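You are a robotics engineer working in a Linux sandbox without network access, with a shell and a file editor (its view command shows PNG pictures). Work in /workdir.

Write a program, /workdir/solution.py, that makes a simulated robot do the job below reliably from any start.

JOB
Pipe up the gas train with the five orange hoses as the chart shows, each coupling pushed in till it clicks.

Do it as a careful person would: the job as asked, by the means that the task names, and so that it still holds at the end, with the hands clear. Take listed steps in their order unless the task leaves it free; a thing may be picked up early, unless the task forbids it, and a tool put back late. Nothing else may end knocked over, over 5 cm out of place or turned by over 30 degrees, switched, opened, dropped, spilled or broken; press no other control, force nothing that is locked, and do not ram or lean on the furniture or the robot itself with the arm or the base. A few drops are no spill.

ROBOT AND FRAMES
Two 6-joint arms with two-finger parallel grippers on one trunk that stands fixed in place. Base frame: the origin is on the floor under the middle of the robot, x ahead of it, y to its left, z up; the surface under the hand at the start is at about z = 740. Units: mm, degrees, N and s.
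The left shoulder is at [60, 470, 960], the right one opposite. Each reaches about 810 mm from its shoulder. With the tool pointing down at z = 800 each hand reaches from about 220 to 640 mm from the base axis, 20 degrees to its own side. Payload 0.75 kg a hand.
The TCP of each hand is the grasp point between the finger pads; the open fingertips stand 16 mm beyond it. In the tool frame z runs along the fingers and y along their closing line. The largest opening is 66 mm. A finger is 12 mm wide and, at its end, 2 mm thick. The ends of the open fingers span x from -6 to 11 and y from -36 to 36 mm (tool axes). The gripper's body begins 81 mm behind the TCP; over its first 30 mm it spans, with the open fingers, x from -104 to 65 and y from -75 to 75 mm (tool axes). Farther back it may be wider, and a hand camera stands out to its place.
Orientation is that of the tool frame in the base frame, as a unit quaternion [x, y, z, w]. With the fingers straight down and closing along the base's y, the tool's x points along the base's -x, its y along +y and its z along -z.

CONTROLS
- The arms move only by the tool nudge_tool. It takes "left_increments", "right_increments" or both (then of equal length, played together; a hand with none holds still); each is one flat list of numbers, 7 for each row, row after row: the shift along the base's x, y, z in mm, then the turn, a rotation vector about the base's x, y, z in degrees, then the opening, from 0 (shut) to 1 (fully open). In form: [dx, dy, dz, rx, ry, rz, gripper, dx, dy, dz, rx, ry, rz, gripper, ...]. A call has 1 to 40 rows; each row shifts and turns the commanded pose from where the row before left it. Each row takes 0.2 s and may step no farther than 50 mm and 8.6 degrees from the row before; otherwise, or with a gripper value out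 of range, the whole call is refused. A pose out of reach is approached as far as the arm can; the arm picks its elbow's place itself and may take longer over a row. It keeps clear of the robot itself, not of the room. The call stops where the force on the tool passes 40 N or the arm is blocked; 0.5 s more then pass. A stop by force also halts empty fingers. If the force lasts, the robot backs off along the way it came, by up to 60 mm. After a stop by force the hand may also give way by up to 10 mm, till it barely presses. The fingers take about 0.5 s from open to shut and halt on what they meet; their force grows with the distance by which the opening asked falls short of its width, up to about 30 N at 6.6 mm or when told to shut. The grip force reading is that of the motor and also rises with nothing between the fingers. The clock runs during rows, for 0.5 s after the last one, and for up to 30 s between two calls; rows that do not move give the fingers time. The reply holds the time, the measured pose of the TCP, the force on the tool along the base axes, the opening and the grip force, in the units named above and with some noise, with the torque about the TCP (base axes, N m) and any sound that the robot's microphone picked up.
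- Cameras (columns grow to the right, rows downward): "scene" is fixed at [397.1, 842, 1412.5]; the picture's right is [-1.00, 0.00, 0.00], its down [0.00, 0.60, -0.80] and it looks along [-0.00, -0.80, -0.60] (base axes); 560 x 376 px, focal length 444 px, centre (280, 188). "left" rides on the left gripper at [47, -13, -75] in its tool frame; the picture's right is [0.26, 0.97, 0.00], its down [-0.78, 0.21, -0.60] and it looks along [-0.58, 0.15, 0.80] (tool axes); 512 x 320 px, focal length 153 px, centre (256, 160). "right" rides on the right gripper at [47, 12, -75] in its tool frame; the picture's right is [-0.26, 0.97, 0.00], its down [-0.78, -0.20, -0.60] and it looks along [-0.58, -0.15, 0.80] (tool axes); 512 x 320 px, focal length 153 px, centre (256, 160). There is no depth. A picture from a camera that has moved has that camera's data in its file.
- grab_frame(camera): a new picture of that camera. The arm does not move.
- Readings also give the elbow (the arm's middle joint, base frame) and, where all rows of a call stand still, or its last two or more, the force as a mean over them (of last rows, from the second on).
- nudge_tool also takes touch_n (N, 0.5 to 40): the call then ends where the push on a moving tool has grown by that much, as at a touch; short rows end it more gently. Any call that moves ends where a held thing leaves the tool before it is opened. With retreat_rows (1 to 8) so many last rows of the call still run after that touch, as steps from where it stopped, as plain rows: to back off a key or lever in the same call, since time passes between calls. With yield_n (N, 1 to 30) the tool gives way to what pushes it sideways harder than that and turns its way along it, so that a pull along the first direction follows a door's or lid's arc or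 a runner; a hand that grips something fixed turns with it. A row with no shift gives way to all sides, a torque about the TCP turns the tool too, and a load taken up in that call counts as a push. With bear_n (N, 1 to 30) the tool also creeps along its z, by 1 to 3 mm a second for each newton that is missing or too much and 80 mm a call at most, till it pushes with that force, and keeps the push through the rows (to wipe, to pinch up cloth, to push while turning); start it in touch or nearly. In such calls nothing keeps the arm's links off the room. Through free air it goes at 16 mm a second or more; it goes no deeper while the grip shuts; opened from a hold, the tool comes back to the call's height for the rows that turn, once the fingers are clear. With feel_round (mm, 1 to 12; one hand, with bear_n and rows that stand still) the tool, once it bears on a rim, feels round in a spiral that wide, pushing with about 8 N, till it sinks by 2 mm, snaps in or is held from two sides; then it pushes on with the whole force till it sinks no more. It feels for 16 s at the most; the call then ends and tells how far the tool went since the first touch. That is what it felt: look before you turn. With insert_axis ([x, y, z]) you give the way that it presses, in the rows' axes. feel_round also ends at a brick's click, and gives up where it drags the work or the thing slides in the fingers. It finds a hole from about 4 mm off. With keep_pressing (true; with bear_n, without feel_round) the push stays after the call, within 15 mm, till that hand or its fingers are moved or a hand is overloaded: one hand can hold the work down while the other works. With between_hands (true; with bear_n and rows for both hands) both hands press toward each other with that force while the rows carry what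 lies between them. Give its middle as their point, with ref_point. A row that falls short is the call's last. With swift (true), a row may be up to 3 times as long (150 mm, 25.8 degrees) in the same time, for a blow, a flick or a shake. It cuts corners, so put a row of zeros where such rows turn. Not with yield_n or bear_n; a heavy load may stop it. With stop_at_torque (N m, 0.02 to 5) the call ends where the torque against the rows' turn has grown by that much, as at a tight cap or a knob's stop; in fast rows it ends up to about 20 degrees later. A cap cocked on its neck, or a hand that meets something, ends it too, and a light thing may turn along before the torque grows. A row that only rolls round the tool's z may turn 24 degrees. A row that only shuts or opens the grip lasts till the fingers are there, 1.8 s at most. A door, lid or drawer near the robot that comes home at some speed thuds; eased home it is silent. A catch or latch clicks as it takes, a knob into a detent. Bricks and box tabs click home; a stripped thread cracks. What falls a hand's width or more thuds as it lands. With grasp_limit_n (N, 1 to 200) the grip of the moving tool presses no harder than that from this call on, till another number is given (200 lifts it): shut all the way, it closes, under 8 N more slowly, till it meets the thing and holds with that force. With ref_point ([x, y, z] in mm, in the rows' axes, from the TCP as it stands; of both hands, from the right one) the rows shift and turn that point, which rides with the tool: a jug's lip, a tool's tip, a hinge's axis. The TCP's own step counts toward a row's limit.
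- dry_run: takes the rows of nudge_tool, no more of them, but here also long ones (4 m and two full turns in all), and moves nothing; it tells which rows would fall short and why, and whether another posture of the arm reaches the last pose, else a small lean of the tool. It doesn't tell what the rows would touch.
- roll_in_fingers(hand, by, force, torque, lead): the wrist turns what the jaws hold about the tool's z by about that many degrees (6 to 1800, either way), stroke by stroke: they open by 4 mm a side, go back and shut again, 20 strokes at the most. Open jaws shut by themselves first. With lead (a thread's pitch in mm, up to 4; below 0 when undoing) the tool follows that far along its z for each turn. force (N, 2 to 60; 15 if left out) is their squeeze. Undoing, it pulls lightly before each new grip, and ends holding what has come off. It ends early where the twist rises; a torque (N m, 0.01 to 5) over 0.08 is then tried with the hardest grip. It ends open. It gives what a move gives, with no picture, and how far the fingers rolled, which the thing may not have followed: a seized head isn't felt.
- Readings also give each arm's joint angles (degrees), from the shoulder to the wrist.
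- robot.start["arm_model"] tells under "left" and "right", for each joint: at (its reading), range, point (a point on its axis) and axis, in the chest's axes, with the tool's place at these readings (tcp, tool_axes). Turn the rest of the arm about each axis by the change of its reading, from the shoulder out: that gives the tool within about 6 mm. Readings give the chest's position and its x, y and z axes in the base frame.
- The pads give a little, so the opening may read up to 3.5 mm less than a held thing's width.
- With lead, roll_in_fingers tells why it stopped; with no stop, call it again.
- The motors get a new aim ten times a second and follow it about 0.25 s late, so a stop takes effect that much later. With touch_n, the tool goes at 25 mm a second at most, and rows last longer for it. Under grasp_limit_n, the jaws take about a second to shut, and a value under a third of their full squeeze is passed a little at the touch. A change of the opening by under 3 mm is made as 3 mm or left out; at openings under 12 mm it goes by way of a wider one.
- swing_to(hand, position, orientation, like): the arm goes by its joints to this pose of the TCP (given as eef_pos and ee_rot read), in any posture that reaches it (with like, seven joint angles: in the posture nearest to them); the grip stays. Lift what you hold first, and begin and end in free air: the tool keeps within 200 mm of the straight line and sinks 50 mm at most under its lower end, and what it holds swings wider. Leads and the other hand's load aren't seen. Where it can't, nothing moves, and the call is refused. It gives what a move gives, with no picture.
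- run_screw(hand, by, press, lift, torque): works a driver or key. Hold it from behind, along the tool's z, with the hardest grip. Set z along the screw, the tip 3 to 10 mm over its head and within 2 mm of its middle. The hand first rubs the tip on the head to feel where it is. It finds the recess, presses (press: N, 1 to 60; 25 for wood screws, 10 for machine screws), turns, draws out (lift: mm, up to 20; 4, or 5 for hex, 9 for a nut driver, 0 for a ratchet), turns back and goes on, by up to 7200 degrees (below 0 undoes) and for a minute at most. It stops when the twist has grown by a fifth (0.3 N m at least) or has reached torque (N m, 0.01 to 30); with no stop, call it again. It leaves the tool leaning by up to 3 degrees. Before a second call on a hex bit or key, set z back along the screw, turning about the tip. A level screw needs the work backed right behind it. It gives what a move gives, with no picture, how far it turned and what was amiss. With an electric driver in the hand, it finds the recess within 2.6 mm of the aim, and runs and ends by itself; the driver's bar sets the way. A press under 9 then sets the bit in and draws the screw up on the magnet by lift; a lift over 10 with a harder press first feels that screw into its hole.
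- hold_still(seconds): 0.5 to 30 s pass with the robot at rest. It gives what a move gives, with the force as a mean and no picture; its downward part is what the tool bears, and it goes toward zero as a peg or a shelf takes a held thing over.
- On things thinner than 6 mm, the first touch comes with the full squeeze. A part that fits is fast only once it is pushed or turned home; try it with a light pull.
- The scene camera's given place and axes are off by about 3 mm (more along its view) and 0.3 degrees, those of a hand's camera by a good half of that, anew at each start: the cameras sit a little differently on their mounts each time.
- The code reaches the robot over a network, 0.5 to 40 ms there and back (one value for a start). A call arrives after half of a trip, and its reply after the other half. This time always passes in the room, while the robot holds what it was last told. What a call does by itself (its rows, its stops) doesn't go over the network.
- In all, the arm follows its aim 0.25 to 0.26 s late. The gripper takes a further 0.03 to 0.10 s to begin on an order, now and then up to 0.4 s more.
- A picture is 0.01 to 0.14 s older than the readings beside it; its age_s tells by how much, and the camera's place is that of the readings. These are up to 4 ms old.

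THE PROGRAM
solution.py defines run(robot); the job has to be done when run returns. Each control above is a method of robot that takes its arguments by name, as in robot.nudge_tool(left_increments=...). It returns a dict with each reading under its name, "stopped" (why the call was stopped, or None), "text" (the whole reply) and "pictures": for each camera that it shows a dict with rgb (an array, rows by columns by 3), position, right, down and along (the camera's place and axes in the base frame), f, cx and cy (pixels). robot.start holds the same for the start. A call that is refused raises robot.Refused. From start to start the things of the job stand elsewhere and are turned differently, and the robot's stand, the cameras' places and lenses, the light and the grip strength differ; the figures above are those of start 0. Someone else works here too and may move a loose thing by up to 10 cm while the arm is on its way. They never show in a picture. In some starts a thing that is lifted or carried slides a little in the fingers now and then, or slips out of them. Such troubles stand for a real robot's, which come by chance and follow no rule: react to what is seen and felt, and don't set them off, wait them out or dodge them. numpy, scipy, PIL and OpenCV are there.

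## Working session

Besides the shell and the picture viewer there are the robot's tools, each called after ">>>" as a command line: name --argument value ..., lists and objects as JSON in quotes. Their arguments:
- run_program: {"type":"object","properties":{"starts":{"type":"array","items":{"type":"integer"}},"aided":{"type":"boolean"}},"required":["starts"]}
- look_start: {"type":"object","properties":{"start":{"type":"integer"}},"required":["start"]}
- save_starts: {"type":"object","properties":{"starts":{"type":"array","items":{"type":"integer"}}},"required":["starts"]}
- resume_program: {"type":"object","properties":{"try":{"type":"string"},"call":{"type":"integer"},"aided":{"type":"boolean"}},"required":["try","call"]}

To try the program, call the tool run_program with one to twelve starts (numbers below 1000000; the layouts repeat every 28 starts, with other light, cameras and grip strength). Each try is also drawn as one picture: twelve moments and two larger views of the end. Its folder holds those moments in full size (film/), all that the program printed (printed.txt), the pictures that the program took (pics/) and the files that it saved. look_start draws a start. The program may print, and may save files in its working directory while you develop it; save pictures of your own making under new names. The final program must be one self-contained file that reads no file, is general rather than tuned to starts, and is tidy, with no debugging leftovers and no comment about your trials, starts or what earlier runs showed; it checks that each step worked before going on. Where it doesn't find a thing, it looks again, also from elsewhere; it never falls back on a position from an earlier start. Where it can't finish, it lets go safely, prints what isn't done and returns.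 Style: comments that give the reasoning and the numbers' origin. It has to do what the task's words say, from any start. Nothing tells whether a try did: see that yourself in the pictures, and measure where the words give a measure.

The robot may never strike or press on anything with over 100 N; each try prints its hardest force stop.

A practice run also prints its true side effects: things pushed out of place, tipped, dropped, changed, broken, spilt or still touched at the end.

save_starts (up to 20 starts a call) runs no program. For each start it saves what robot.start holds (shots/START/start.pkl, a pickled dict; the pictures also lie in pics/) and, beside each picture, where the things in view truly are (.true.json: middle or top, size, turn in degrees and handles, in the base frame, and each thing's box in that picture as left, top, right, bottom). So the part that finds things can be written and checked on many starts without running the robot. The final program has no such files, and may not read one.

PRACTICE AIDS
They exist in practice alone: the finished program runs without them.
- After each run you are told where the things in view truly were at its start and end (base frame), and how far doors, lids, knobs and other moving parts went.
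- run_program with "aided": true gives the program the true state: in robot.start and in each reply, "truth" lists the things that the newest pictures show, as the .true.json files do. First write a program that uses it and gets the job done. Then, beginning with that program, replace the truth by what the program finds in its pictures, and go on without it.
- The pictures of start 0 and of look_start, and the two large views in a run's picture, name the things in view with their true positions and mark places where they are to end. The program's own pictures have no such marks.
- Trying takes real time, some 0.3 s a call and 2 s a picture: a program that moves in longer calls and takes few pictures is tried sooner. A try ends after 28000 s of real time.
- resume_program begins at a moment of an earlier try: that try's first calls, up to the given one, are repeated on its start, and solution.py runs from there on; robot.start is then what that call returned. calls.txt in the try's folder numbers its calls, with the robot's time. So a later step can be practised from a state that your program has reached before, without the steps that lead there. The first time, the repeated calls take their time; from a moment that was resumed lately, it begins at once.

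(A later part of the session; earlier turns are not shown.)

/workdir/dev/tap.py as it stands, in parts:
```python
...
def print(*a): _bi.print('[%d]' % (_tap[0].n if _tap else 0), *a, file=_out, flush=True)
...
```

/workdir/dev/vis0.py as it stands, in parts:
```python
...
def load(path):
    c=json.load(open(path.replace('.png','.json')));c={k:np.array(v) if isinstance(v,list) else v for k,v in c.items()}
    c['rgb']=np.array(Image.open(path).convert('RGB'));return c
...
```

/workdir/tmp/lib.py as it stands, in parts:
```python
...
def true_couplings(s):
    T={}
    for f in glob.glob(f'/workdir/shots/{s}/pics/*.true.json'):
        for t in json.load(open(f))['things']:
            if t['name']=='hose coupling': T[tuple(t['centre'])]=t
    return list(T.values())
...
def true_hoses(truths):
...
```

```bash
cd /workdir && cat src/a_kin.py; sed -n 1,120p src/b_see.py; cat tmp/lib.py dev/tap.py tmp/g.sh mk.sh dev/e10.py
```

```text
"""Pipe up the gas train: five hoses, ten push-in couplings.

Units are mm, N and radians (degrees where a name or a call says so). "World" is the base frame
as pinned to the rack by the hand cameras; "read" poses are those that the motors report.
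"""
from itertools import combinations
from typing import NamedTuple

import cv2
import numpy as np
from scipy.optimize import linear_sum_assignment
from scipy.spatial.transform import Rotation

UP = np.array([0., 0., 1.])
DEG = np.pi / 180
norm = np.linalg.norm


def unit(v):
    return v / np.maximum(norm(v, axis=-1, keepdims=True), 1e-9)


def turn(rotvec):
    return Rotation.from_rotvec(rotvec).as_matrix()


def turn_of(matrix):
    return Rotation.from_matrix(matrix).as_rotvec()


def heading(azimuth):
    return np.array([np.cos(azimuth), np.sin(azimuth), 0.])


def azimuth_of(v):
    return np.arctan2(v[1], v[0])


def wrapped(angle):
    return (angle + np.pi) % (2 * np.pi) - np.pi


def level(v):
    return unit(v * [1, 1, 0])


def about(axis, angle):
    """Rotation matrices about the y (1) or z (2) axis, for any array of angles."""
    i, j = (axis + 1) % 3, (axis + 2) % 3
    m = np.zeros(np.shape(angle) + (3, 3))
    m[..., axis, axis] = 1
    m[..., i, i] = m[..., j, j] = np.cos(angle)
    m[..., j, i] = np.sin(angle)
    m[..., i, j] = -m[..., j, i]
    return m


def pointing(azimuth, pitch):
    """Tool axes with the fingers raised by pitch from straight down, toward the azimuth."""
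    return about(2, azimuth) @ about(1, np.pi - pitch)


# ---------------------------------------------------------------- kinematics

# Link lengths and joint ranges (less a margin) as robot.start["arm_model"] gives them.
SHOULDER = {"left": np.array([60., 470., 960.]), "right": np.array([60., -470., 960.])}
OUTWARD = {"left": 1, "right": -1}
UPPER_ARM, CRANK, FOREARM, HAND = np.hypot(60, 300), np.arctan2(60, 300), 300., 199.8
JOINT_LOW = np.array([-170, -100, 6, -170, -100, -170]) * DEG
JOINT_HIGH = np.array([170, 66, 172, 170, 120, 170]) * DEG
JOINT_SIGN = {"left": np.array([-1, 1, 1, -1, 1, -1]), "right": np.ones(6)}
LEVER = np.array([500., 500., 400., 130., 200., 40.])  # mm at the TCP for a radian of each joint


def chain(side, q):
    """Elbow, wrist, TCP, tool axes and the six joint axes, for joint angles of shape (..., 6)."""
    q = np.moveaxis(np.asarray(q), -1, 0)
    waist = about(2, q[0])
    elbow = SHOULDER[side] + (waist @ about(1, q[1] + CRANK))[..., 2] * UPPER_ARM
    fore = waist @ about(1, q[1] + q[2])
    wrist = elbow + fore[..., 2] * FOREARM
    rolled = fore @ about(2, q[3])
    tool = rolled @ about(1, q[4]) @ about(2, q[5])
    axes = [waist[..., 2], waist[..., 1], waist[..., 1], fore[..., 2], rolled[..., 1], tool[..., 2]]
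    return elbow, wrist, wrist + tool[..., 2] * HAND, tool, axes


def forward(side, q):
    return chain(side, q)[2:4]


def jacobian(side, q, point=None):
    """Shift of a point on the tool (the TCP if none) and the tool's turn, for each joint."""
    elbow, wrist, tcp, _, axes = chain(side, q)
    pivots = np.array([SHOULDER[side], SHOULDER[side], elbow, wrist, wrist, wrist])
    axes = np.array(axes)
    return np.c_[np.cross(axes, (tcp if point is None else point) - pivots), axes].T


def inverse(side, tcp, tool):
    """All joint solutions within range, elbow up: the wrist may be flipped either way."""
    reach = tcp - tool[:, 2] * HAND - SHOULDER[side]
    span = norm(reach)
    if not 120 < span < UPPER_ARM + FOREARM - 6:
        return []
    waist, lean = np.arctan2(reach[1], reach[0]), np.arctan2(np.hypot(*reach[:2]), reach[2])
    upper = lean - np.arccos((UPPER_ARM**2 + span**2 - FOREARM**2) / (2 * UPPER_ARM * span))
    fore = lean + np.arccos((FOREARM**2 + span**2 - UPPER_ARM**2) / (2 * FOREARM * span))
    m = (about(2, waist) @ about(1, fore)).T @ tool
    found = [np.array([waist, upper - CRANK, fore - upper + CRANK, np.arctan2(s * m[1, 2], s * m[0, 2]),
                       s * np.arccos(np.clip(m[2, 2], -1, 1)), np.arctan2(s * m[2, 1], -s * m[2, 0])])
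             for s in (1, -1)]
    return [q for q in found if (q > JOINT_LOW).all() and (q < JOINT_HIGH).all()]


def follow(side, q, goal, tool, stiffness=8., point=np.zeros(3)):
    """Joint angles near q that bring a point of the tool to the goal, with these tool axes.
    Damped, so that a straight wrist does not spin for a small turn; the position counts most."""
    start, weight = q, np.array([1, 1, 1, 60, 60, 60.])
    for _ in range(4):
        tcp, axes = forward(side, q)
        miss = np.r_[goal - tcp - axes @ point, turn_of(tool @ axes.T)] * weight
        jac = jacobian(side, q, tcp + axes @ point) * weight[:, None]
        step = np.linalg.solve(jac.T @ jac + stiffness**2 * np.eye(6), jac.T @ miss + stiffness**2 * (start - q))
        q = np.clip(q + step, JOINT_LOW, JOINT_HIGH)
    return q


def line(side, q, goal, tool=None, point=np.zeros(3)):
    """A joint path from q on which a point of the tool goes straight to the goal."""
    tcp, axes = forward(side, q)
    start, spin = tcp + axes @ point, np.zeros(3) if tool is None else turn_of(tool @ axes.T)
    count, path = int(max(norm(goal - start) / 15, norm(spin) / (5 * DEG))) + 1, [q]
    for share in np.arange(1, count + 1) / count:
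        path.append(follow(side, path[-1], start + share * (goal - start), turn(share * spin) @ axes, point=point))
    return np.array(path[1:])


# ---------------------------------------------------------------- the things of the job

# The rack, measured in the pictures. Its frame: y along the row of vessels, x away from the
# robot, origin on the floor under its middle.
TABLE, SOCKET_TOP, PITCH = 740., 866., 115.
TABLE_EDGE = 210.  # about where the table begins, in the base frame
HEAD_HALF, HEAD_BEVEL = np.array([16., 37., 9.1]), 2.5
RING_RADIUS, RING_HEIGHT, BORE_RADIUS = 9.35, 10., 3.5
VESSELS = ["NITROGEN", "WASHER", "TRAP", "DRYER", "BUBBLER", "FLASK"]  # from +y to -y
# Hue, its tolerance and the least saturation of each vessel's head; the first is black.
HEAD_COLOURS = [None, (49, 10, .55), (358, 11, .45), (218, 16, .5), (275, 22, .35), (138, 28, .35)]
HEADS = np.array([[0, (2.5 - k) * PITCH, SOCKET_TOP - RING_HEIGHT - HEAD_HALF[2]] for k in range(6)])
PORTS = {f"{VESSELS[k]} {name}": np.array([0, HEADS[k, 1] + offset, SOCKET_TOP])
         for k, pairs in enumerate([[("OUT", 0)]] + [[("IN", 22), ("OUT", -22)]] * 3
                                   + [[("IN", 0)], [("IN", 22), ("OUT", -22)]])
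         for name, offset in pairs}

# A coupling. Its frame: origin in the middle of the white hex nut, z toward the stem's tip.
NUT_HALF, NUT_CORNER, NUT_FLAT, NUT_BEVEL = 11.1, 8.05, 7., .8
STEM_RADIUS, TIP = 3.3, 23.8
SLEEVE_LENGTH, SLEEVE_RADII, HOSE_RADIUS, HOSE_LENGTH = 11., (4.7, 3.9), 3.5, 320.
SPAN = HOSE_LENGTH + 2 * (SLEEVE_LENGTH + NUT_HALF)  # from nut to nut of a straight hose


# ---------------------------------------------------------------- pictures

def ramp(x, width):
    """A soft step from 0 to 1 around x = 0."""
    return np.clip(x / width + .5, 0, 1).astype(np.float32)


class View:
    """A picture with its camera's place (eye) and axes (right, down, along as columns)."""

    def __init__(self, picture):
        self.image = picture["rgb"].astype(np.float32)
        self.size = np.array(self.image.shape[1::-1])
        self.focal, self.centre = picture["f"], np.array([picture["cx"], picture["cy"]])
        self.eye = np.array(picture["position"], float)
        self.axes = Rotation.from_matrix(np.c_[picture["right"], picture["down"], picture["along"]]).as_matrix()
        self.clear = np.ones(self.size[::-1], np.float32)  # where no finger is in the way
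        smooth = cv2.GaussianBlur(self.image, (0, 0), .7) / 255
        hue, self.saturation, self.value = cv2.split(cv2.cvtColor(smooth, cv2.COLOR_RGB2HSV))
        self.red, self.pale = smooth[..., 0].copy(), smooth.min(2)
        self.orange = ramp(11 - abs(hue - 19), 3) * ramp(self.saturation - .45, .12) * (self.value > .08)
        self.heads = [ramp(.45 - self.value, .1) * ramp(.35 - self.saturation, .1)]
        for centre, spread, least in HEAD_COLOURS[1:]:
            self.heads.append(ramp(spread - abs((hue - centre + 180) % 360 - 180), 4)
                              * ramp(self.saturation - least, .12) * (self.value > .06))

    def depth(self, points):
        return (points - self.eye) @ self.axes[:, 2]

    def project(self, points):
        local = (points - self.eye) @ self.axes
        return local[..., :2] / np.maximum(local[..., 2:], 1) * self.focal + self.centre

    def sees(self, points, border=3):
        pixels = self.project(points)
        return ((self.depth(points) > 15) & (pixels > border).all(-1) & (pixels < self.size - border).all(-1)
                & (sample(self.clear, pixels) > .5))

    def ray(self, pixels):
        flat = (np.asarray(pixels) - self.centre) / self.focal
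        return unit(np.concatenate([flat, np.ones_like(flat[..., :1])], -1) @ self.axes.T)


def sample(image, pixels):
    """Image values at pixels of any shape (..., 2); zero outside the picture."""
    flat = (pixels.reshape(-1, 2) - .5).astype(np.float32)
    count = len(flat)
    flat = np.resize(flat, (count // 1024 + 1, 1024, 2))
    values = cv2.remap(image, flat, None, cv2.INTER_LINEAR)
    return values.reshape((-1,) + image.shape[2:])[:count].reshape(pixels.shape[:-1] + image.shape[2:])


class Outline:
    """Points on a model's visible edges, each with its tangent, outward direction and kind."""

    def __init__(self):
        self.parts = []

    def add(self, points, tangent, outward, kind, shown=True):
        points = np.atleast_2d(points)
        columns = [np.broadcast_to(c, (len(points), 3)) for c in (points, tangent, outward)]
        table = np.column_stack(columns + [np.full(len(points), kind)])
        self.parts.append(table[np.broadcast_to(shown, len(points))])

    def arrays(self):
        table = np.vstack(self.parts)
        return table[:, :3], table[:, 3:6], table[:, 6:9], table[:, 9].astype(int)


def fit_edges(views, model, origin, axes, pivot, prior, schedule, x=np.zeros(6)):
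    """Shift and turn (about pivot) a model till its outline lies on the pictures' edges.

    Each outline point weighs all edges within reach of it, the nearer and stronger the more; the
    schedule narrows reach and tolerance (pixels) step by step. prior is the covariance of the six
    numbers sought. Returns them, their information matrix and each kind's share of found edges.
    """
    hold = np.linalg.inv(prior)
    for reach, tolerance in schedule:
        spin = turn(x[3:])
        at, frame = pivot + x[:3] + spin @ (origin - pivot), spin @ axes
        rows = [edge_candidates(view, model, at, frame, pivot + x[:3], reach, tolerance > 2) for view in views]
        jac, offsets, strength, kinds = [np.concatenate(column) for column in zip(*rows)]
        step = np.zeros(6)
        for _ in range(6):
            weight = strength * np.exp(-.5 * ((offsets - (jac @ step)[:, None]) / tolerance)**2)
            total = weight.sum(1)
            target = (weight * offsets).sum(1) / (total + 1e-9)
            trust = total / (total + .15) / (3 * tolerance**2)  # neighbouring points err alike
            information = jac.T @ (jac * trust[:, None])
            step = np.linalg.solve(information + hold, jac.T @ (trust * target) - hold @ x)
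        x = x + step
    return x, information, kinds, np.minimum(total, 1)


import pickle, glob, sys, os, time, json
from PIL import Image
for _f in sorted(glob.glob('/workdir/src/*.py')): exec(compile(open(_f).read(), _f, 'exec'))
np.set_printoptions(precision=2, suppress=True, linewidth=190)
def loadlog(run):
    L = pickle.load(open(glob.glob(f'/workdir/runs/{run}/**/log.pkl', recursive=True)[0], 'rb'))
    return L
def pic(entry):
    c, p = next(iter(entry['r']['pictures'].items())); p = dict(p); p['rgb'] = cv2.imdecode(p['png'], 1); return c, p
def montage(ims, cols, out):
    h = max(i.shape[0] for i in ims); w = max(i.shape[1] for i in ims); rows = (len(ims) + cols - 1) // cols
    M = np.zeros((rows * h, cols * w, 3), np.uint8)
    for k, i in enumerate(ims): M[k // cols * h:k // cols * h + i.shape[0], k % cols * w:k % cols * w + i.shape[1]] = i
    Image.fromarray(M).save(out)
def dots(view, P, s=2, col=(0, 255, 0), im=None, r=1):
    if im is None: im = cv2.resize(view.image.astype(np.uint8), None, fx=s, fy=s, interpolation=cv2.INTER_CUBIC)
    for p in view.project(np.atleast_2d(P)) * s:
        if abs(p).max() < 5000: cv2.circle(im, (int(p[0]), int(p[1])), r, col, -1)
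    return im
def calibrated(run):
    L=loadlog(run);rk=[l for l in L if l.get('note')=='rack'][0];last=None
    st=pickle.load(open('/workdir/shots/%s/start.pkl'%(int(run.split('start')[1])%28),'rb'))
    C=Calibration(st);C.begin(rk['o'],rk['R']);V=[]
    for l in L:
        if l.get('call')=='grab_frame':
            c,p=pic(l);v=View(p);q=np.array(last[c+'_joint angles'])[[0,1,3,4,5,6]]*DEG*JOINT_SIGN[c]
            C.adopt(v,c,q,last[c+'_grip_width']);C.update(v);V.append(v)
        elif 'call' in l: last=l['r']
    for v in V: C.place(v)
    return C,V
def true_couplings(s):
    T={}
    for f in glob.glob(f'/workdir/shots/{s}/pics/*.true.json'):
        for t in json.load(open(f))['things']:
            if t['name']=='hose coupling': T[tuple(t['centre'])]=t
    return list(T.values())
def views_of(run):
    """list of views, with .n call number, .truth, .notes (following notes)"""
    V=[];L=loadlog(run)
    for l in L:
        if l.get('call')=='grab_frame':
            c,p=pic(l);v=View(p);v.n=l['n'];v.cam=c;v.truth=l['r'].get('truth');v.notes=[];v.rack=None;V.append(v)
        elif l.get('note')=='view':
            v.eye,v.axes,v.pinned,v.clear,v.rack=l['eye'],l['axes'],l['pinned'],l['clear'].astype(np.float32),l['rack']
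        elif 'note' in l and V: v.notes.append(l)
    return V
def show(run,ns,cols=3,s=1):
    L={l['n']:l for l in loadlog(run) if l.get('call')=='grab_frame'}
    ns=[n for n in L if ns[0]<=n<=ns[1]] if isinstance(ns,tuple) else list(L)[ns:] if isinstance(ns,int) else ns
    ims=[]
    for n in ns:
        im=cv2.resize(pic(L[n])[1]['rgb'],None,fx=s,fy=s,interpolation=cv2.INTER_CUBIC);cv2.putText(im,str(n),(5,im.shape[0]-8),0,.6,(0,255,0),2);ims.append(im)
    montage(ims,cols,'/workdir/tmp/a.png')
def packed_views(run):
    """light records of the views of a run"""
    V=[]
    for l in loadlog(run):
        if l.get('call')=='grab_frame':
            c,p=next(iter(l['r']['pictures'].items()));V.append(dict(p=p,n=l['n'],cam=c,truth=l['r'].get('truth'),notes=[],rack=None,before=l['before']))
        elif l.get('note')=='view': V[-1].update(eye=l['eye'],axes=l['axes'],pinned=l['pinned'],clear=np.packbits(l['clear']),rack=l['rack'])
        elif 'note' in l and V: V[-1]['notes'].append(l)
    return V
def unpack(d):
    p=dict(d['p']);p['rgb']=cv2.imdecode(p['png'],1);v=View(p);v.n,v.cam,v.truth,v.rack=d['n'],d['cam'],d['truth'],d['rack']
    if 'eye' in d: v.eye,v.axes,v.pinned=d['eye'],d['axes'],d['pinned'];v.clear=np.unpackbits(d['clear'])[:v.clear.size].reshape(v.clear.shape).astype(np.float32)
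    return v
def true_hoses(truths):
    H={}
    for T in truths:
        cur=None
        for t in T or []:
            if t['name']=='gas hose':
                cur=next((h for h in H.values() if norm(np.array(h['centre'])-t['centre'])<6),None)
                if cur is None: cur=H[len(H)]=dict(t,ends=[])
            elif t['name']=='hose coupling' and cur is not None:
                if min(norm(np.array(c)-t['centre']) for c in cur['corners'])<45 and not any(norm(np.array(e['centre'])-t['centre'])<8 for e in cur['ends']): cur['ends'].append(t)
    return list(H.values())


import pickle as _pk, time as _tm, traceback as _tb, builtins as _bi, copy as _cp
np.set_printoptions(precision=1, suppress=True, linewidth=190, legacy='1.25')
LOG = []; _out = open('out.txt', 'w'); _tap = []; _job = []
def print(*a): _bi.print('[%d]' % (_tap[0].n if _tap else 0), *a, file=_out, flush=True)
def note(tag, **kw): LOG.append(dict(note=tag, **kw))
def _plain(o):
    if isinstance(o, Coupling): return ('Coupling', dict(o.__dict__))
    return o
def snapshot():
    if not _job: return None
    j = _job[0]; skip = ('robot', 'calibration', 'room', 'arms', 'arm')
    return _cp.deepcopy(dict(job={k: _plain(v) for k, v in j.__dict__.items() if k not in skip}, side=j.arm.side, cal=j.calibration.__dict__,
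        room={k: v for k, v in j.room.__dict__.items() if k not in skip}, arms={s: {k: v for k, v in a.__dict__.items() if k not in skip} for s, a in j.arms.items()}))
def restore(robot, S):
    start = robot.start; robot.start = _pk.load(open('/workdir/shots/0/start.pkl', 'rb'))
    j = Job(robot); robot.start = start
    for k, v in S['job'].items():
        if isinstance(v, tuple) and v[:1] == ('Coupling',): c = Coupling(UP, UP); c.__dict__.update(v[1]); v = c
        setattr(j, k, v)
    j.calibration.__dict__.update(S['cal']); j.room.__dict__.update(S['room'])
    for s, a in j.arms.items(): a.__dict__.update(S['arms'][s])
    j.arm = j.arms[S['side']]
    return j
def resumed(robot, run, n):
    L = _pk.load(open('/workdir/runs/%s/log.pkl' % run, 'rb')); robot.n = n
    return restore(robot, [l for l in L if l.get('n') == n + 1][0]['before'])
class Tap:
    def __init__(s, robot):
        s._r = robot; s.start = robot.start; s.Refused = robot.Refused; s.n = 0; s.truth = robot.start.get('truth'); _tap.append(s); s.time = 0
    def __getattr__(s, name):
        f = getattr(s._r, name)
        def call(**kw):
            t = _tm.time(); before = snapshot()
            try: r = f(**kw)
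            except s.Refused as e: print('REFUSED', name, e); raise
            s.n += 1
            keep = {k: v for k, v in r.items() if k != 'pictures'}
            if r.get('pictures'):
                keep['pictures'] = {c: {**{k: v for k, v in p.items() if k != 'rgb'}, 'png': cv2.imencode('.png', p['rgb'])[1]} for c, p in r['pictures'].items()}
                s.truth = r.get('truth')
            s.time = r.get('time', s.time)
            LOG.append(dict(call=name, kw=kw, r=keep, n=s.n, real=_tm.time() - t, before=before)); s.last = r
            return r
        return call
def _truth(self, tag, c):
    T = [t for t in (_tap[0].truth or []) if t['name'] == 'hose coupling']
    if T:
        t = min(T, key=lambda t: norm(t['centre'] - c.centre))
        print('      true', tag, t['centre'], 'seen-true', c.centre - t['centre'], 'tilt true', t['tilt'], 'seen %.0f' % (np.arccos(abs(c.axis[2])) / DEG))
Body.truth = _truth
_init = Job.__init__
def _hook(self, robot): _init(self, robot); _job[:] = [self]
Job.__init__ = _hook
_run = run
def run(robot):
    t = _tm.time(); tap = Tap(robot)
    try: _run(tap)
    except Exception: print(_tb.format_exc()); _bi.print(_tb.format_exc()[-300:])
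    finally:
        _pk.dump(LOG, open('log.pkl', 'wb')); _bi.print('real %.0f s, %d calls' % (_tm.time() - t, tap.n))
#!/bin/bash
# g.sh RUN : compact story of every start
for d in /workdir/runs/$1_start*; do echo "== $(basename $d)"; grep -E "${2:-MOVE|SEATED|Looking|Stopped|STOP|Trace|Error|REFUSED|Not done}" $d/out.txt | cut -c1-${3:-150}; done
#!/bin/bash
# usage: mk.sh [experiment]   -> dev build
cat src/*.py $1 dev/tap.py > solution.py; python -m py_compile solution.py && rm -rf __pycache__

def presses(arm, forces, point, **options):
    J = jacobian(arm.side, arm.q, arm.at(point))[:3]; aims = []
    for force in forces:
        torque = J.T @ force / 1000
        aims.append(arm.read + torque / STIFFNESS + arm.lead(arm.read, 0 * torque))
    return arm.send(aims, lag=300, **options)

def run(robot):
    t = robot.start['time']
    run_, n, port = [c for c in [('015_start0', 281, 'WASHER OUT'), ('015_start1', 312, 'DRYER OUT')]
                     if abs([l for l in _pk.load(open('/workdir/runs/%s/log.pkl' % c[0], 'rb')) if l.get('n') == c[1]][0]['r']['time'] - t) < 5][0]
    job = resumed(robot, run_, n); arm = job.arm; top = job.room.port(port)
    def peek(tag):
        view = job.look(); T = min([t for t in robot.truth if t['name'] == 'hose coupling'], key=lambda t: norm(t['centre'] - top))
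        return (tag, T['centre'], T['tilt'], T['foot_top_z'], arm.width)
    print(peek('start')); point = job.held.centre; p0 = arm.at(point); arm.heard = ''
    F = about(2, azimuth_of(arm.pose()[1][:, 2])); print('az', azimuth_of(arm.pose()[1][:, 2]) / DEG)
    for down, stir in ((4, 9), (4, 12), (4, 15), (4, 18), (4, 21), (4, 24), (8, 15), (8, 20), (8, 5), (12, 10), (12, 0), (15, 10), (15, 0)):
        presses(arm, [F @ [stir, 0, -down]], point, rest=2)
        print('   down', down, 'stir', stir, (arm.at(point) - p0) @ F, arm.force @ F, arm.heard, peek(''))
        if arm.heard or arm.stopped or norm(arm.force) > 34: break
    presses(arm, [np.zeros(3)], point); job.let_go(); print(peek('end'))
```

```bash
cd /workdir && ls runs/024_start26 runs/024_start26/film; grep -vE "refind|true|spot|push|standing|sight|held" runs/024_start26/out.txt | cut -c1-260 | head -70; ls runs/ | grep -v start | tail
```

```text
runs/024_start26:
calls.txt
film
film.png
log.pkl
out.txt
pics
printed.txt
solution.py

runs/024_start26/film:
00_0s.png
01_24s.png
02_49s.png
03_72s.png
04_94s.png
05_119s.png
06_142s.png
07_177s.png
08_209s.png
09_266s.png
10_316s.png
11_389s.png
[12] rack [557.4 -40.5  -0. ] [[0.67, 95.0, 160.28, 4.26], [0.68, 93.0, 171.68, 3.48], [0.62, 155.0, 240.98, 1.7]]
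[19] rack [558.9 -38.3   0. ] [[0.71, 100.0, 195.71, 1.39], [0.86, 121.0, 253.76, 0.93], [0.76, 154.0, 295.65, 0.81]]
[28] found [(0.93, [([346.0, -302.0, 747.0], 0.9, 0.0), ([314.0, 59.0, 748.0], 0.89, 0.0)]), (0.97, [([437.0, -229.0, 749.0], 0.88, 1.6), ([449.0, 128.0, 752.0], 0.84, 0.9)]), (0.93, [([381.0, -225.0, 746.0], 0.88, 3.1), ([497.0, 115.0, 755.0], 0.76, 10.4)]), 
[28] MOVE WASHER OUT  left cost 2.6 [260.9 242.6 747. ] [-0.1  1.  -0. ] -138 [-54.6  26.7 119.7  10.9  47.6  22.9]
[35]    closed 14.6 [ 4.3  1.2 13.2] slant 71.9
[37]    seat az -40 [-33.5  31.1 104.5  13.2 -26.8  -9. ] from [-55.9  17.7 117.1  10.9  61.1  25.7]
[59] SEATED WASHER OUT True -0.0 0
[70] traced q 0.86 4 [413.1 -28.6 761.7] [-0.3 -0.2 -0.9] dist 202 az -136
[74]    close 2 [412.7 -28.6 762.4] [-0.3 -0.2 -0.9] 0.75 0.61
[74] MOVE DRYER IN  right cost 0.5 [412.7 -28.6 762.4] [-0.3 -0.2 -0.9] None [ 64.2  50.4  77.5 -55.   50.2  91.5]
[81]    closed 12.6 [6.7 0.1 7.3] slant 60.8
[83]    seat az -10 [ 52.9  46.9  66.2 -69.7  55.9 100.3] from [ 64.2  45.7  77.9 -50.9  52.7  85.7]
[103] SEATED DRYER IN True 0.2 0
[112] found [(0.94, [([346.0, -302.0, 747.0], 0.92, 0.0), ([310.0, 60.0, 750.0], 0.78, 0.0)]), (0.96, [([433.0, -227.0, 755.0], 0.91, 1.9), ([447.0, 129.0, 753.0], 0.83, 1.0)]), (0.93, [([379.0, -224.0, 747.0], 0.89, 3.0), ([496.0, 116.0, 754.0], 0.69, 9.6)]),
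[112] MOVE BUBBLER IN  right cost 2.8 [310.3  60.3 750.2] [-0.1  1.  -0. ] -138 [ 58.   47.2  80.7  34.6  33.3 114.6]
[120]    closed 14.3 [ 3.   0.7 15.6] slant 60.0
[122]    seat az -40 [ 47.   43.3  72.5 -63.5  74.6 112. ] from [ 58.2  39.3  80.9  28.7  38.4 123.4]
[144] SEATED BUBBLER IN True -0.2 0
[151] traced q 0.94 4 [ 438.9 -372.1  762.6] [-0.2 -0.3 -0.9] dist 201 az -126
[158]    close 2 [ 438.5 -372.   763.9] [-0.2 -0.3 -0.9] 0.75 0.77
[158] MOVE FLASK OUT  right cost 0.8 [ 438.5 -372.   763.9] [-0.2 -0.3 -0.9] None [ -3.   27.8 126.9 -98.  -36.9  45.8]
[165]    closed 12.6 [ 7.3 -0.6  7.2] slant 60.3
[167]    seat az 40 [  1.2  19.9 117.7 -70.7 -36.   46.1] from [  -3.1   19.1  129.8 -104.9  -38.    54.5]
[191]    behind 2.3129518368742765 7.3
[201] SEATED FLASK OUT True -0.1 0
[212] found [(0.95, [([379.0, -224.0, 748.0], 0.88, 3.6), ([496.0, 116.0, 755.0], 0.63, 12.4)]), (0.97, [([436.0, -229.0, 748.0], 0.86, 0.7), ([447.0, 129.0, 752.0], 0.64, 0.8)]), (0.56, [([430.0, -26.0, 758.0], 0.45, 18.3)]), (0.67, [([483.0, -97.0, 937.0], 0
[212] MOVE TRAP IN  right cost 3.6 [ 435.9 -228.6  748.4] [-0.1 -1.  -0.2] 138 [ 39.9  45.7  80.7 -15.6  68.9 -38.1]
[224]    closed 14.6 [ 4.1  0.2 14.9] slant 60.0
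[226]    seat az 59 [ 41.9  48.3  58.3  32.7  26.3 -41.7] from [ 42.7  42.8  74.  -19.5  86.5 -36.6]
[252]    behind 2.9056287767043614 7.3
[259] STOP right stopped in row 4 (right hand): the force on the tool passed its limit at 46 N (the readings are from after the stop); the commanded pose is now the measured one ['stops so far: 1, the hardest at 46 N', 'stopped in row 4 (right hand): the force
[260] SEATED TRAP IN True -0.3 0
[261] STOP right stopped in row 3 (right hand): the force on the tool passed its limit at 46 N (the readings are from after the stop); the commanded pose is now the measured one ['stops so far: 2, the hardest at 46 N', 'stopped in row 3 (right hand): the force
[262] Looking again: the arm was stopped on its way
[263] STOP right stopped in row 3 (right hand): the force on the tool passed its limit at 50 N (the readings are from after the stop); the commanded pose is now the measured one ['stops so far: 3, the hardest at 50 N', 'stopped in row 3 (right hand): the force
[264] Looking again: the arm was stopped on its way
[265] STOP right stopped in row 3 (right hand): the force on the tool passed its limit at 57 N (the readings are from after the stop); the commanded pose is now the measured one ['stops so far: 4, the hardest at 57 N', 'stopped in row 3 (right hand): the force
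[266] Looking again: the arm was stopped on its way
[267] STOP right stopped in row 3 (right hand): the force on the tool passed its limit at 49 N (the readings are from after the stop); the commanded pose is now the measured one ['stops so far: 5, the hardest at 57 N', 'stopped in row 3 (right hand): the force
[268] Looking again: the arm was stopped on its way
[269] STOP right stopped in row 3 (right hand): the force on the tool passed its limit at 50 N (the readings are from after the stop); the commanded pose is now the measured one ['stops so far: 6, the hardest at 57 N', 'stopped in row 3 (right hand): the force
[270] Looking again: the arm was stopped on its way
[271] STOP right stopped in row 3 (right hand): the force on the tool passed its limit at 51 N (the readings are from after the stop); the commanded pose is now the measured one ['stops so far: 7, the hardest at 57 N', 'stopped in row 3 (right hand): the force
[272] Looking again: the arm was stopped on its way
[273] STOP right stopped in row 3 (right hand): the force on the tool passed its limit at 51 N (the readings are from after the stop); the commanded pose is now the measured one ['stops so far: 8, the hardest at 57 N', 'stopped in row 3 (right hand): the force
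[274] Looking again: the arm was stopped on its way
[275] STOP right stopped in row 3 (right hand): the force on the tool passed its limit at 50 N (the readings are from after the stop); the commanded pose is now the measured one ['stops so far: 9, the hardest at 57 N', 'stopped in row 3 (right hand): the force
[276] Looking again: the arm was stopped on its way
[277] STOP right stopped in row 2 (right hand): the force on the tool passed its limit at 51 N (the readings are from after the stop); the commanded pose is now the measured one ['stops so far: 10, the hardest at 57 N', 'stopped in row 2 (right hand): the forc
[278] Stopped: the arm was stopped on its way
[278] Not done: NITROGEN OUT
[278] Not done: WASHER IN
[278] Not done: TRAP OUT
[278] Not done: DRYER OUT
[278] Not done: FLASK IN
```

View /workdir/runs/024_start26/film.png

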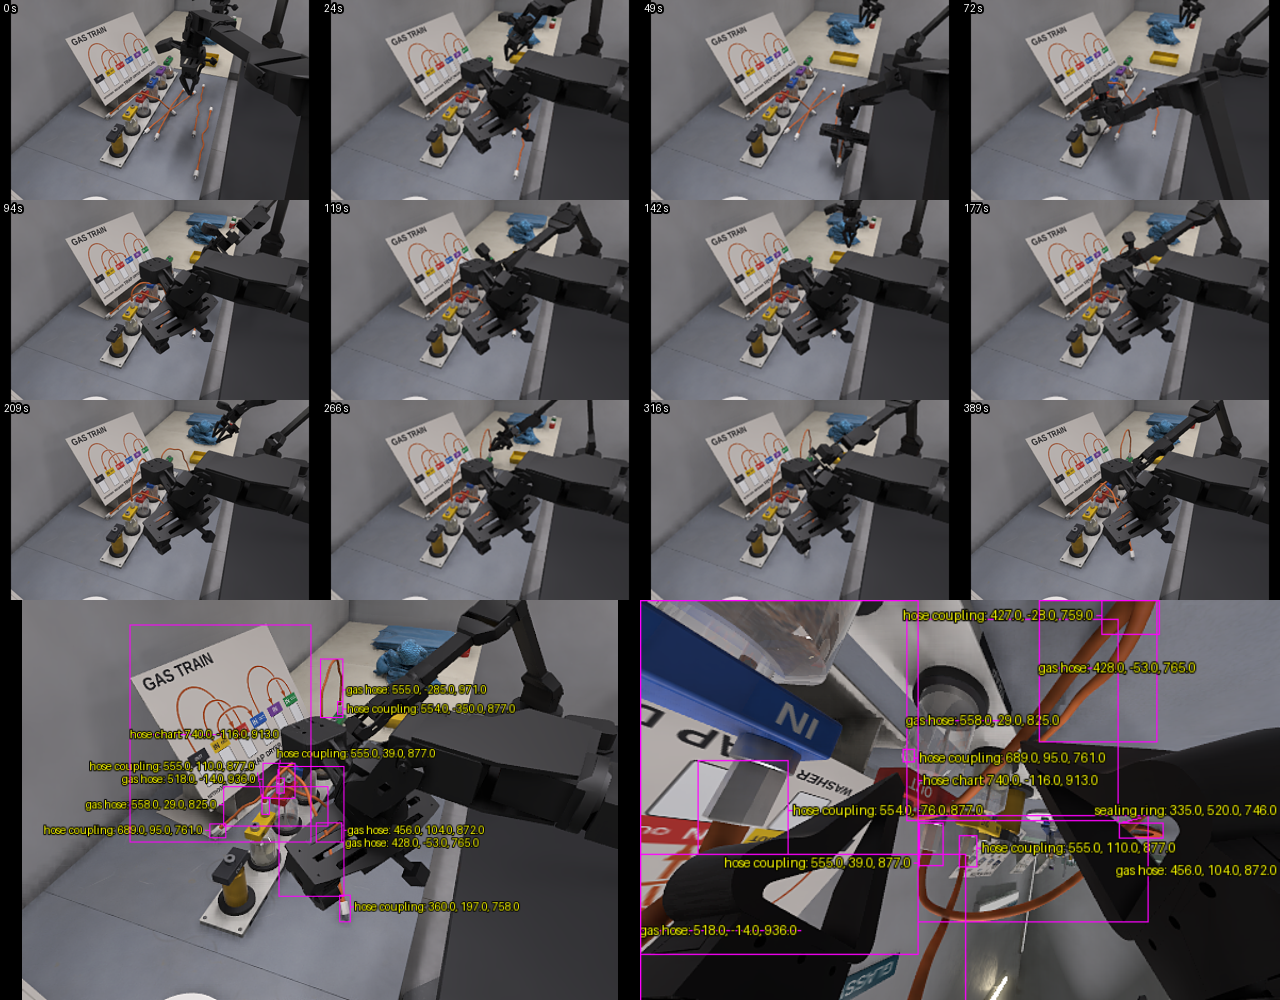

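View /workdir/runs/024_start21/film.png

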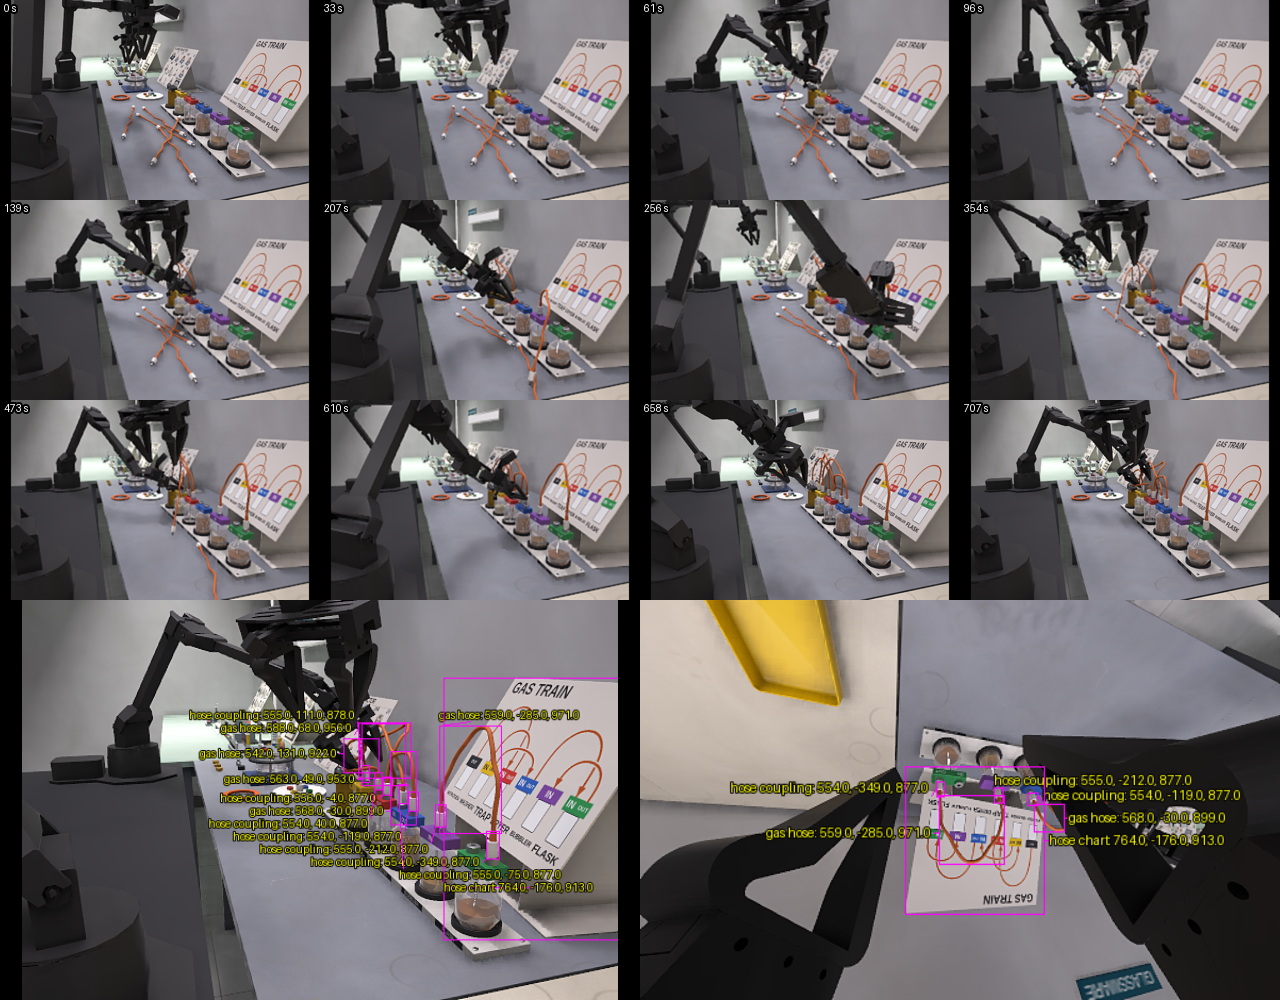

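```bash
cd /workdir && cat > tmp/t24.py <<'E'
exec(open('/workdir/tmp/lib.py').read())
for s in range(28):
    Ts=[json.load(open(f))['things'] for f in glob.glob(f'/workdir/shots/{s}/pics/*.true.json')]
    H=true_hoses(Ts)
    names={t['name']:t for T in Ts for t in T}
    rk=[t for n,t in names.items() if 'rack' in n or 'train' in n]
    ch=names.get('hose chart')
    C=true_couplings(s)
    print(s,'hoses',len(H),'chart',ch and ch['centre'],'z:',[int(h['centre'][2]) for h in H], 'x:',[int(h['centre'][0]) for h in H],'high cpl',[c['centre'] for c in C if c['centre'][2]>756])
print(names.keys())
E
python tmp/t24.py; cat tmp/t17.py
```

```text
0 hoses 5 chart [755.0, 175.0, 913.0] z: [744, 744, 744, 744, 745] x: [286, 381, 490, 433, 465] high cpl []
1 hoses 5 chart [763.0, -70.0, 913.0] z: [744, 744, 744, 747, 744] x: [279, 423, 326, 407, 463] high cpl []
2 hoses 5 chart [767.0, 20.0, 913.0] z: [744, 744, 744, 745, 744] x: [289, 318, 371, 426, 451] high cpl []
3 hoses 5 chart [712.0, -187.0, 913.0] z: [744, 744, 744, 744, 744] x: [239, 272, 401, 375, 324] high cpl []
4 hoses 5 chart [738.0, 95.0, 913.0] z: [744, 744, 744, 744, 744] x: [297, 343, 478, 389, 436] high cpl []
5 hoses 5 chart [708.0, -130.0, 913.0] z: [744, 744, 748, 744, 744] x: [263, 435, 437, 368, 445] high cpl []
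6 hoses 5 chart [665.0, 141.0, 913.0] z: [744, 744, 744, 744, 744] x: [294, 338, 320, 368, 426] high cpl []
7 hoses 5 chart None z: [744, 744, 746, 744, 744] x: [314, 366, 379, 457, 487] high cpl []
8 hoses 5 chart None z: [744, 748, 755, 748, 744] x: [320, 385, 490, 359, 462] high cpl []
9 hoses 5 chart None z: [744, 744, 744, 744, 744] x: [315, 338, 374, 451, 440] high cpl []
10 hoses 5 chart [678.0, -73.0, 913.0] z: [744, 745, 751, 747, 746] x: [251, 374, 411, 387, 408] high cpl []
11 hoses 5 chart None z: [744, 744, 744, 747, 744] x: [251, 294, 442, 377, 363] high cpl []
12 hoses 5 chart [742.0, 45.0, 913.0] z: [744, 744, 744, 752, 744] x: [337, 314, 339, 336, 456] high cpl []
13 hoses 5 chart None z: [744, 747, 745, 753, 744] x: [316, 395, 397, 426, 478] high cpl []
14 hoses 5 chart [711.0, -157.0, 913.0] z: [744, 748, 744, 745, 744] x: [292, 272, 355, 371, 430] high cpl []
15 hoses 5 chart [757.0, -46.0, 913.0] z: [744, 744, 744, 747, 744] x: [316, 327, 388, 460, 473] high cpl []
16 hoses 5 chart [750.0, -39.0, 913.0] z: [744, 744, 744, 746, 744] x: [267, 330, 403, 432, 444] high cpl []
17 hoses 5 chart None z: [744, 744, 744, 744, 744] x: [231, 265, 347, 347, 418] high cpl []
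18 hoses 5 chart [726.0, -6.0, 913.0] z: [744, 744, 746, 744, 744] x: [253, 278, 416, 351, 424] high cpl []
19 hoses 5 chart None z: [744, 744, 744, 744, 744] x: [292, 328, 483, 428, 459] high cpl []
20 hoses 5 chart None z: [744, 750, 744, 744, 744] x: [296, 350, 486, 381, 348] high cpl []
21 hoses 5 chart None z: [744, 751, 744, 744, 744] x: [322, 427, 430, 415, 449] high cpl [[524.0, 63.0, 759.0]]
22 hoses 5 chart None z: [744, 744, 744, 744, 744] x: [246, 243, 307, 396, 395] high cpl []
23 hoses 5 chart [710.0, -11.0, 913.0] z: [744, 744, 747, 748, 744] x: [336, 426, 321, 450, 396] high cpl []
24 hoses 5 chart [702.0, -24.0, 913.0] z: [744, 748, 744, 744, 744] x: [242, 354, 310, 337, 399] high cpl []
25 hoses 5 chart [728.0, -213.0, 913.0] z: [744, 744, 746, 744, 744] x: [298, 326, 431, 443, 458] high cpl []
26 hoses 5 chart None z: [744, 744, 825, 769, 765] x: [267, 329, 559, 440, 430] high cpl [[429.0, -29.0, 758.0], [690.0, 95.0, 761.0]]
27 hoses 5 chart [736.0, -75.0, 913.0] z: [744, 747, 744, 744, 744] x: [297, 336, 354, 488, 457] high cpl []
dict_keys(['gas hose', 'hose coupling', 'hose chart'])
exec(open('/workdir/tmp/lib.py').read())
# top-view plots of the true hoses (ends + middle) at each survey, with the hand's path till the next one
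run=sys.argv[1];L=loadlog(run);txt=open(f'/workdir/runs/{run}/out.txt').read()
import re
V=packed_views(run)
for n in [int(a) for a in re.findall(r'\[(\d+)\] (?:found|traced)',txt)][:int(sys.argv[2])]:
    H=true_hoses([v['truth'] for v in V if v['n']<=n][-4:])
    print(n,[l for l in txt.splitlines() if l.startswith('[%d] MOVE'%n)][:1])
    for h in H:
        if min([e['centre'][2] for e in h['ends']]+[999])<860: print('    ',[np.int32(e['centre']).tolist() for e in h['ends']],'mid',np.int32(h['centre']).tolist(),'top',h['top_z'])
```

```bash
cd /workdir && grep -vE "refind|true|spot|push|standing|sight|held" runs/024_start21/out.txt | cut -c1-230 | sed -n 1,60p; python tmp/t17.py 024_start21 11 | cut -c1-200
```

```text
[12] rack [552.6 -51.7  -0. ] [[0.64, 95.0, 152.22, 5.92], [0.67, 93.0, 163.03, 2.96], [0.57, 156.0, 234.51, 0.55]]
[19] rack [557.7 -47.   -0. ] [[0.55, 99.0, 147.4, 2.64], [0.52, 126.0, 195.94, 0.74], [0.51, 144.0, 209.81, 2.12]]
[28] found [(0.93, [([272.0, -38.0, 749.0], 0.75, 0.0), ([375.0, 310.0, 747.0], 0.48, 1.3)]), (0.97, [([372.0, 180.0, 748.0], 0.61, 2.7), ([482.0, -165.0, 747.0], 0.45, 4.3)]), (0.95, [([485.0, -83.0, 748.0], 0.59, 2.6)]), (0.95, 
[28] MOVE WASHER IN  left cost 3.3 [272.  -37.9 749.2] [-0.3 -1.  -0.1] 138 [ -60.4   43.7   86.3  -30.5   36.  -112. ]
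[35]    closed 14.5 [ 3.6  0.  13.9] slant 60.0
[37]    seat az 30 [ -50.6   46.5   66.3   64.6   71.3 -105.6] from [ -58.6   36.1   87.9  -36.2   40.  -107.2]
[56] SEATED WASHER IN True -0.1 0
[63] traced q 0.96 4 [412.1 282.6 761.9] [-0.3  0.2 -0.9] dist 199 az 137
[69]    close 2 [413.  281.8 761.8] [-0.3  0.2 -0.9] 0.57 0.68
[69] MOVE TRAP OUT  left cost 1.0 [413.  281.8 761.8] [-0.3  0.2 -0.9] None [ -51.    37.5  114.    68.3   56.8 -122.4]
[83]    closed 12.7 [10.6  1.3  8. ] slant 60.4
[85]    seat az -10 [-54.3  50.7  58.1  66.1  41.6 -85. ] from [ -51.1   30.3  114.9   63.6   58.9 -115. ]
[106] SEATED TRAP OUT True 0.3 0
[115] found [(0.98, [([370.0, 180.0, 748.0], 0.6, 3.2), ([481.0, -165.0, 747.0], 0.46, 4.9)]), (0.97, [([484.0, -82.0, 748.0], 0.58, 3.3), ([420.0, 274.0, 749.0], 0.46, 4.1)]), (0.96, [([403.0, -359.0, 747.0], 0.56, 5.7), ([416.0,
[115] MOVE BUBBLER IN  right cost 5.8 [416.1   5.4 750.2] [-0.   1.  -0.1] -138 [ 46.1  50.5  72.7  29.6  41.7 113.5]
[123]    closed 14.5 [ 4.6  0.9 14.5] slant 60.1
[125]    seat az -40 [ 46.1  42.1  75.2 -65.   74.  112.7] from [ 45.2  42.5  75.3  30.5  45.  115.2]
[147] SEATED BUBBLER IN True -0.3 0
[154] traced q 0.69 4 [ 441.4 -389.8  763.9] [-0.3 -0.2 -0.9] dist 207 az -124
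[161]    close 2 [ 442.2 -387.5  762.4] [-0.3 -0.2 -0.9] 0.56 0.79
[161] MOVE FLASK OUT  right cost 1.1 [ 442.2 -387.5  762.4] [-0.3 -0.2 -0.9] None [  -4.6   27.8  125.4 -103.7  -36.    58.2]
[168]    closed 14.5 [ 9.  -0.   7.4] slant 59.2
[170]    seat az 40 [ -0.   19.3 118.4 -70.9 -36.9  45.1] from [  -6.1   18.3  131.1 -106.3  -38.4   60.7]
[196]    behind 4.7495321294306905 7.5
[211] SEATED FLASK OUT True -0.4 0
[222] found [(0.97, [([371.0, 181.0, 748.0], 0.58, 0.7), ([482.0, -164.0, 747.0], 0.48, 1.3)]), (0.96, [([481.0, -82.0, 749.0], 0.5, 1.3), ([419.0, 273.0, 753.0], 0.44, 1.6)])]
[222] MOVE NITROGEN OUT  left cost 5.3 [371.  180.8 748. ] [-0.4  0.9 -0. ] -138 [-46.1  43.3  84.9   6.3  67.4  17.6]
[229]    closed 14.5 [ 5.  -0.4 13.9] slant 71.6
[231]    seat az -40 [-16.1  24.  117.8  39.1 -37.4 -24.6] from [-46.5  37.2  82.4   7.2  77.9  19.7]
[253] SEATED NITROGEN OUT True 0.3 0
[263] traced q 0.91 4 [434.4  85.6 762.2] [-0.2 -0.2 -0.9] dist 200 az -128
[267]    close 2 [434.2  85.3 761.9] [-0.3 -0.2 -0.9] 0.63 0.65
[267] MOVE TRAP IN  left cost 0.6 [434.2  85.3 761.9] [-0.3 -0.2 -0.9] None [ -59.1   45.2   88.9 -119.6  -45.9   55.5]
[276]    closed 13.8 [ 8.4 -1.   6.9] slant 60.3
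[278]    seat az 1 [ -53.4   47.9   62.7 -113.8  -49.2   89.7] from [ -59.4   38.9   90.4 -124.4  -47.6   61.3]
[300] SEATED TRAP IN True 0.0 0
[311] found [(0.95, [([421.0, 275.0, 749.0], 0.53, 1.0), ([481.0, -82.0, 747.0], 0.53, 1.0)]), (0.85, [([502.0, -189.0, 747.0], 0.42, 1.7)])]
[311] MOVE WASHER OUT  left cost 5.2 [420.6 275.3 748.8] [-0.1  1.  -0.1] -138 [-33.4  36.2  98.3  11.   53.9  41.8]
[320]    closed 14.5 [ 4.9 -0.4 14. ] slant 72.0
[322]    seat az -20 [-43.6  32.8 100.9 -46.5 -31.5  34.1] from [-35.2  30.7  93.4  13.6  68.7  40.5]
[345] SEATED WASHER OUT True -0.6 0
[356] traced q 0.85 4 [456.  -64.  761.9] [-0.2 -0.3 -0.9] dist 197 az -121
[360]    close 2 [455.6 -63.7 762.7] [-0.2 -0.3 -0.9] 0.55 0.72
[360] MOVE DRYER IN  right cost 0.3 [455.6 -63.7 762.7] [-0.2 -0.3 -0.9] None [ 58.8  48.   85.8 -70.   42.2  94.9]
[369]    closed 12.7 [8.2 0.9 7.3] slant 60.0
[371]    seat az 0 [ 50.5  40.6  77.6 -75.7  43.9 101.4] from [ 61.2  40.6  90.  -63.3  45.1  90.3]
[394]    behind 5.253489768478403 7.7
[408] SEATED DRYER IN True -0.3 0
[417] found [(0.89, [([374.0, -526.0, 748.0], 0.41, 1.7), ([502.0, -189.0, 747.0], 0.4, 1.8)]), (0.52, [([635.0, -62.0, 815.0], 0.33, 9.7)])]
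[417] MOVE DRYER OUT  right cost 6.1 [ 374.2 -526.   747.5] [-0.4 -0.9 -0.1] -138 [  4.9  28.1 120.3 -30.1  47.9 -38.9]
[426]    closed 14.5 [ 2.9  0.5 14.2] slant 59.8
[428]    seat az -10 [ 49.8  38.5  80.8 -71.1  51.1 103.2] from [  6.5  21.  115.4 -27.1  64.4 -38.6]
[453]    behind 0.4543078378530936 7.6
[465] SEATED DRYER OUT True -0.6 0
[472] traced q 0.61 4 [636.5  92.  825.8] [-0.2  0.2 -1. ] dist 231 az 70
[480] traced q 0.67 8 [684.7  93.6 850.9] [ 0.7  0.2 -0.7] dist 253 az 60
[480] MOVE None bare left cost 2.6 [621.6  31.9 922. ] [ 0.4  0.8 -0.5] None [-45.2  53.   44.7  37.7  41.6  24.5]
[486] Looking again: the hose is not between the fingers
[488] STOP left None [] [-16.8 -17.3  37.7]
[490] STOP left stopped in row 3 (left hand): the force on the tool passed its limit at 51 N (the readings are from after the stop); the commanded pose is now the measured one ['stops so far: 1, the hardest at 51 N', 'stopped in r
28 ['[28] MOVE WASHER IN  left cost 3.3 [272.  -37.9 749.2] [-0.3 -1.  -0.1] 138 [ -60.4   43.7   86.3  -30.5   36.  -112. ]']
     [[371, 314, 747], [270, -34, 747]] mid [322, 140, 744] top 747.0
     [[524, 63, 759], [328, -243, 747]] mid [427, -90, 751] top 759.0
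     [[369, 186, 747], [481, -159, 747]] mid [430, 15, 744] top 747.0
     [[417, 10, 747], [405, -353, 747]] mid [415, -172, 744] top 747.0
     [[419, 280, 747], [483, -77, 747]] mid [449, 101, 744] top 747.0
63 []
     [[408, 288, 763], [555, 155, 877]] mid [483, 229, 895] top 952.0
     [[524, 63, 759], [328, -243, 747]] mid [427, -90, 751] top 759.0
     [[369, 186, 747], [481, -159, 747]] mid [430, 15, 744] top 747.0
     [[417, 10, 747], [405, -353, 747]] mid [415, -172, 744] top 747.0
     [[419, 280, 747], [483, -77, 747]] mid [449, 101, 744] top 747.0
115 ['[115] MOVE BUBBLER IN  right cost 5.8 [416.1   5.4 750.2] [-0.   1.  -0.1] -138 [ 46.1  50.5  72.7  29.6  41.7 113.5]']
     [[524, 63, 759], [328, -243, 747]] mid [427, -90, 751] top 759.0
     [[369, 186, 747], [481, -159, 747]] mid [430, 15, 744] top 747.0
     [[417, 10, 747], [405, -353, 747]] mid [415, -172, 744] top 747.0
     [[418, 280, 747], [483, -77, 747]] mid [449, 101, 744] top 747.0
154 []
     [[501, -184, 747], [375, -521, 747]] mid [452, -358, 747] top 755.0
     [[369, 186, 747], [481, -159, 747]] mid [430, 15, 744] top 747.0
     [[555, -213, 877], [442, -383, 763]] mid [509, -309, 893] top 950.0
     [[418, 280, 747], [480, -78, 747]] mid [448, 101, 744] top 747.0
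222 ['[222] MOVE NITROGEN OUT  left cost 5.3 [371.  180.8 748. ] [-0.4  0.9 -0. ] -138 [-46.1  43.3  84.9   6.3  67.4  17.6]']
     [[501, -184, 747], [375, -521, 747]] mid [452, -358, 747] top 755.0
     [[369, 186, 747], [481, -159, 747]] mid [430, 15, 744] top 747.0
     [[418, 280, 747], [480, -78, 747]] mid [448, 101, 744] top 747.0
263 []
     [[501, -184, 747], [375, -521, 747]] mid [452, -358, 747] top 755.0
     [[555, 247, 877], [432, 90, 763]] mid [496, 161, 895] top 953.0
     [[418, 280, 747], [480, -78, 747]] mid [448, 101, 744] top 747.0
311 ['[311] MOVE WASHER OUT  left cost 5.2 [420.6 275.3 748.8] [-0.1  1.  -0.1] -138 [-33.4  36.2  98.3  11.   53.9  41.8]']
     [[501, -184, 747], [375, -521, 747]] mid [452, -358, 747] top 755.0
     [[418, 280, 747], [480, -78, 747]] mid [448, 101, 744] top 747.0
356 []
     [[501, -184, 747], [375, -521, 747]] mid [452, -358, 747] top 755.0
     [[555, 111, 877], [454, -59, 763]] mid [508, 19, 895] top 954.0
417 ['[417] MOVE DRYER OUT  right cost 6.1 [ 374.2 -526.   747.5] [-0.4 -0.9 -0.1] -138 [  4.9  28.1 120.3 -30.1  47.9 -38.9]']
     [[501, -184, 747], [375, -521, 747]] mid [452, -358, 747] top 755.0
472 []
     [[581, 64, 778], [554, -120, 877]] mid [562, -24, 908] top 961.0
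480 ['[480] MOVE None bare left cost 2.6 [621.6  31.9 922. ] [ 0.4  0.8 -0.5] None [-45.2  53.   44.7  37.7  41.6  24.5]']
     [[581, 64, 778], [554, -120, 877]] mid [562, -24, 908] top 961.0
```

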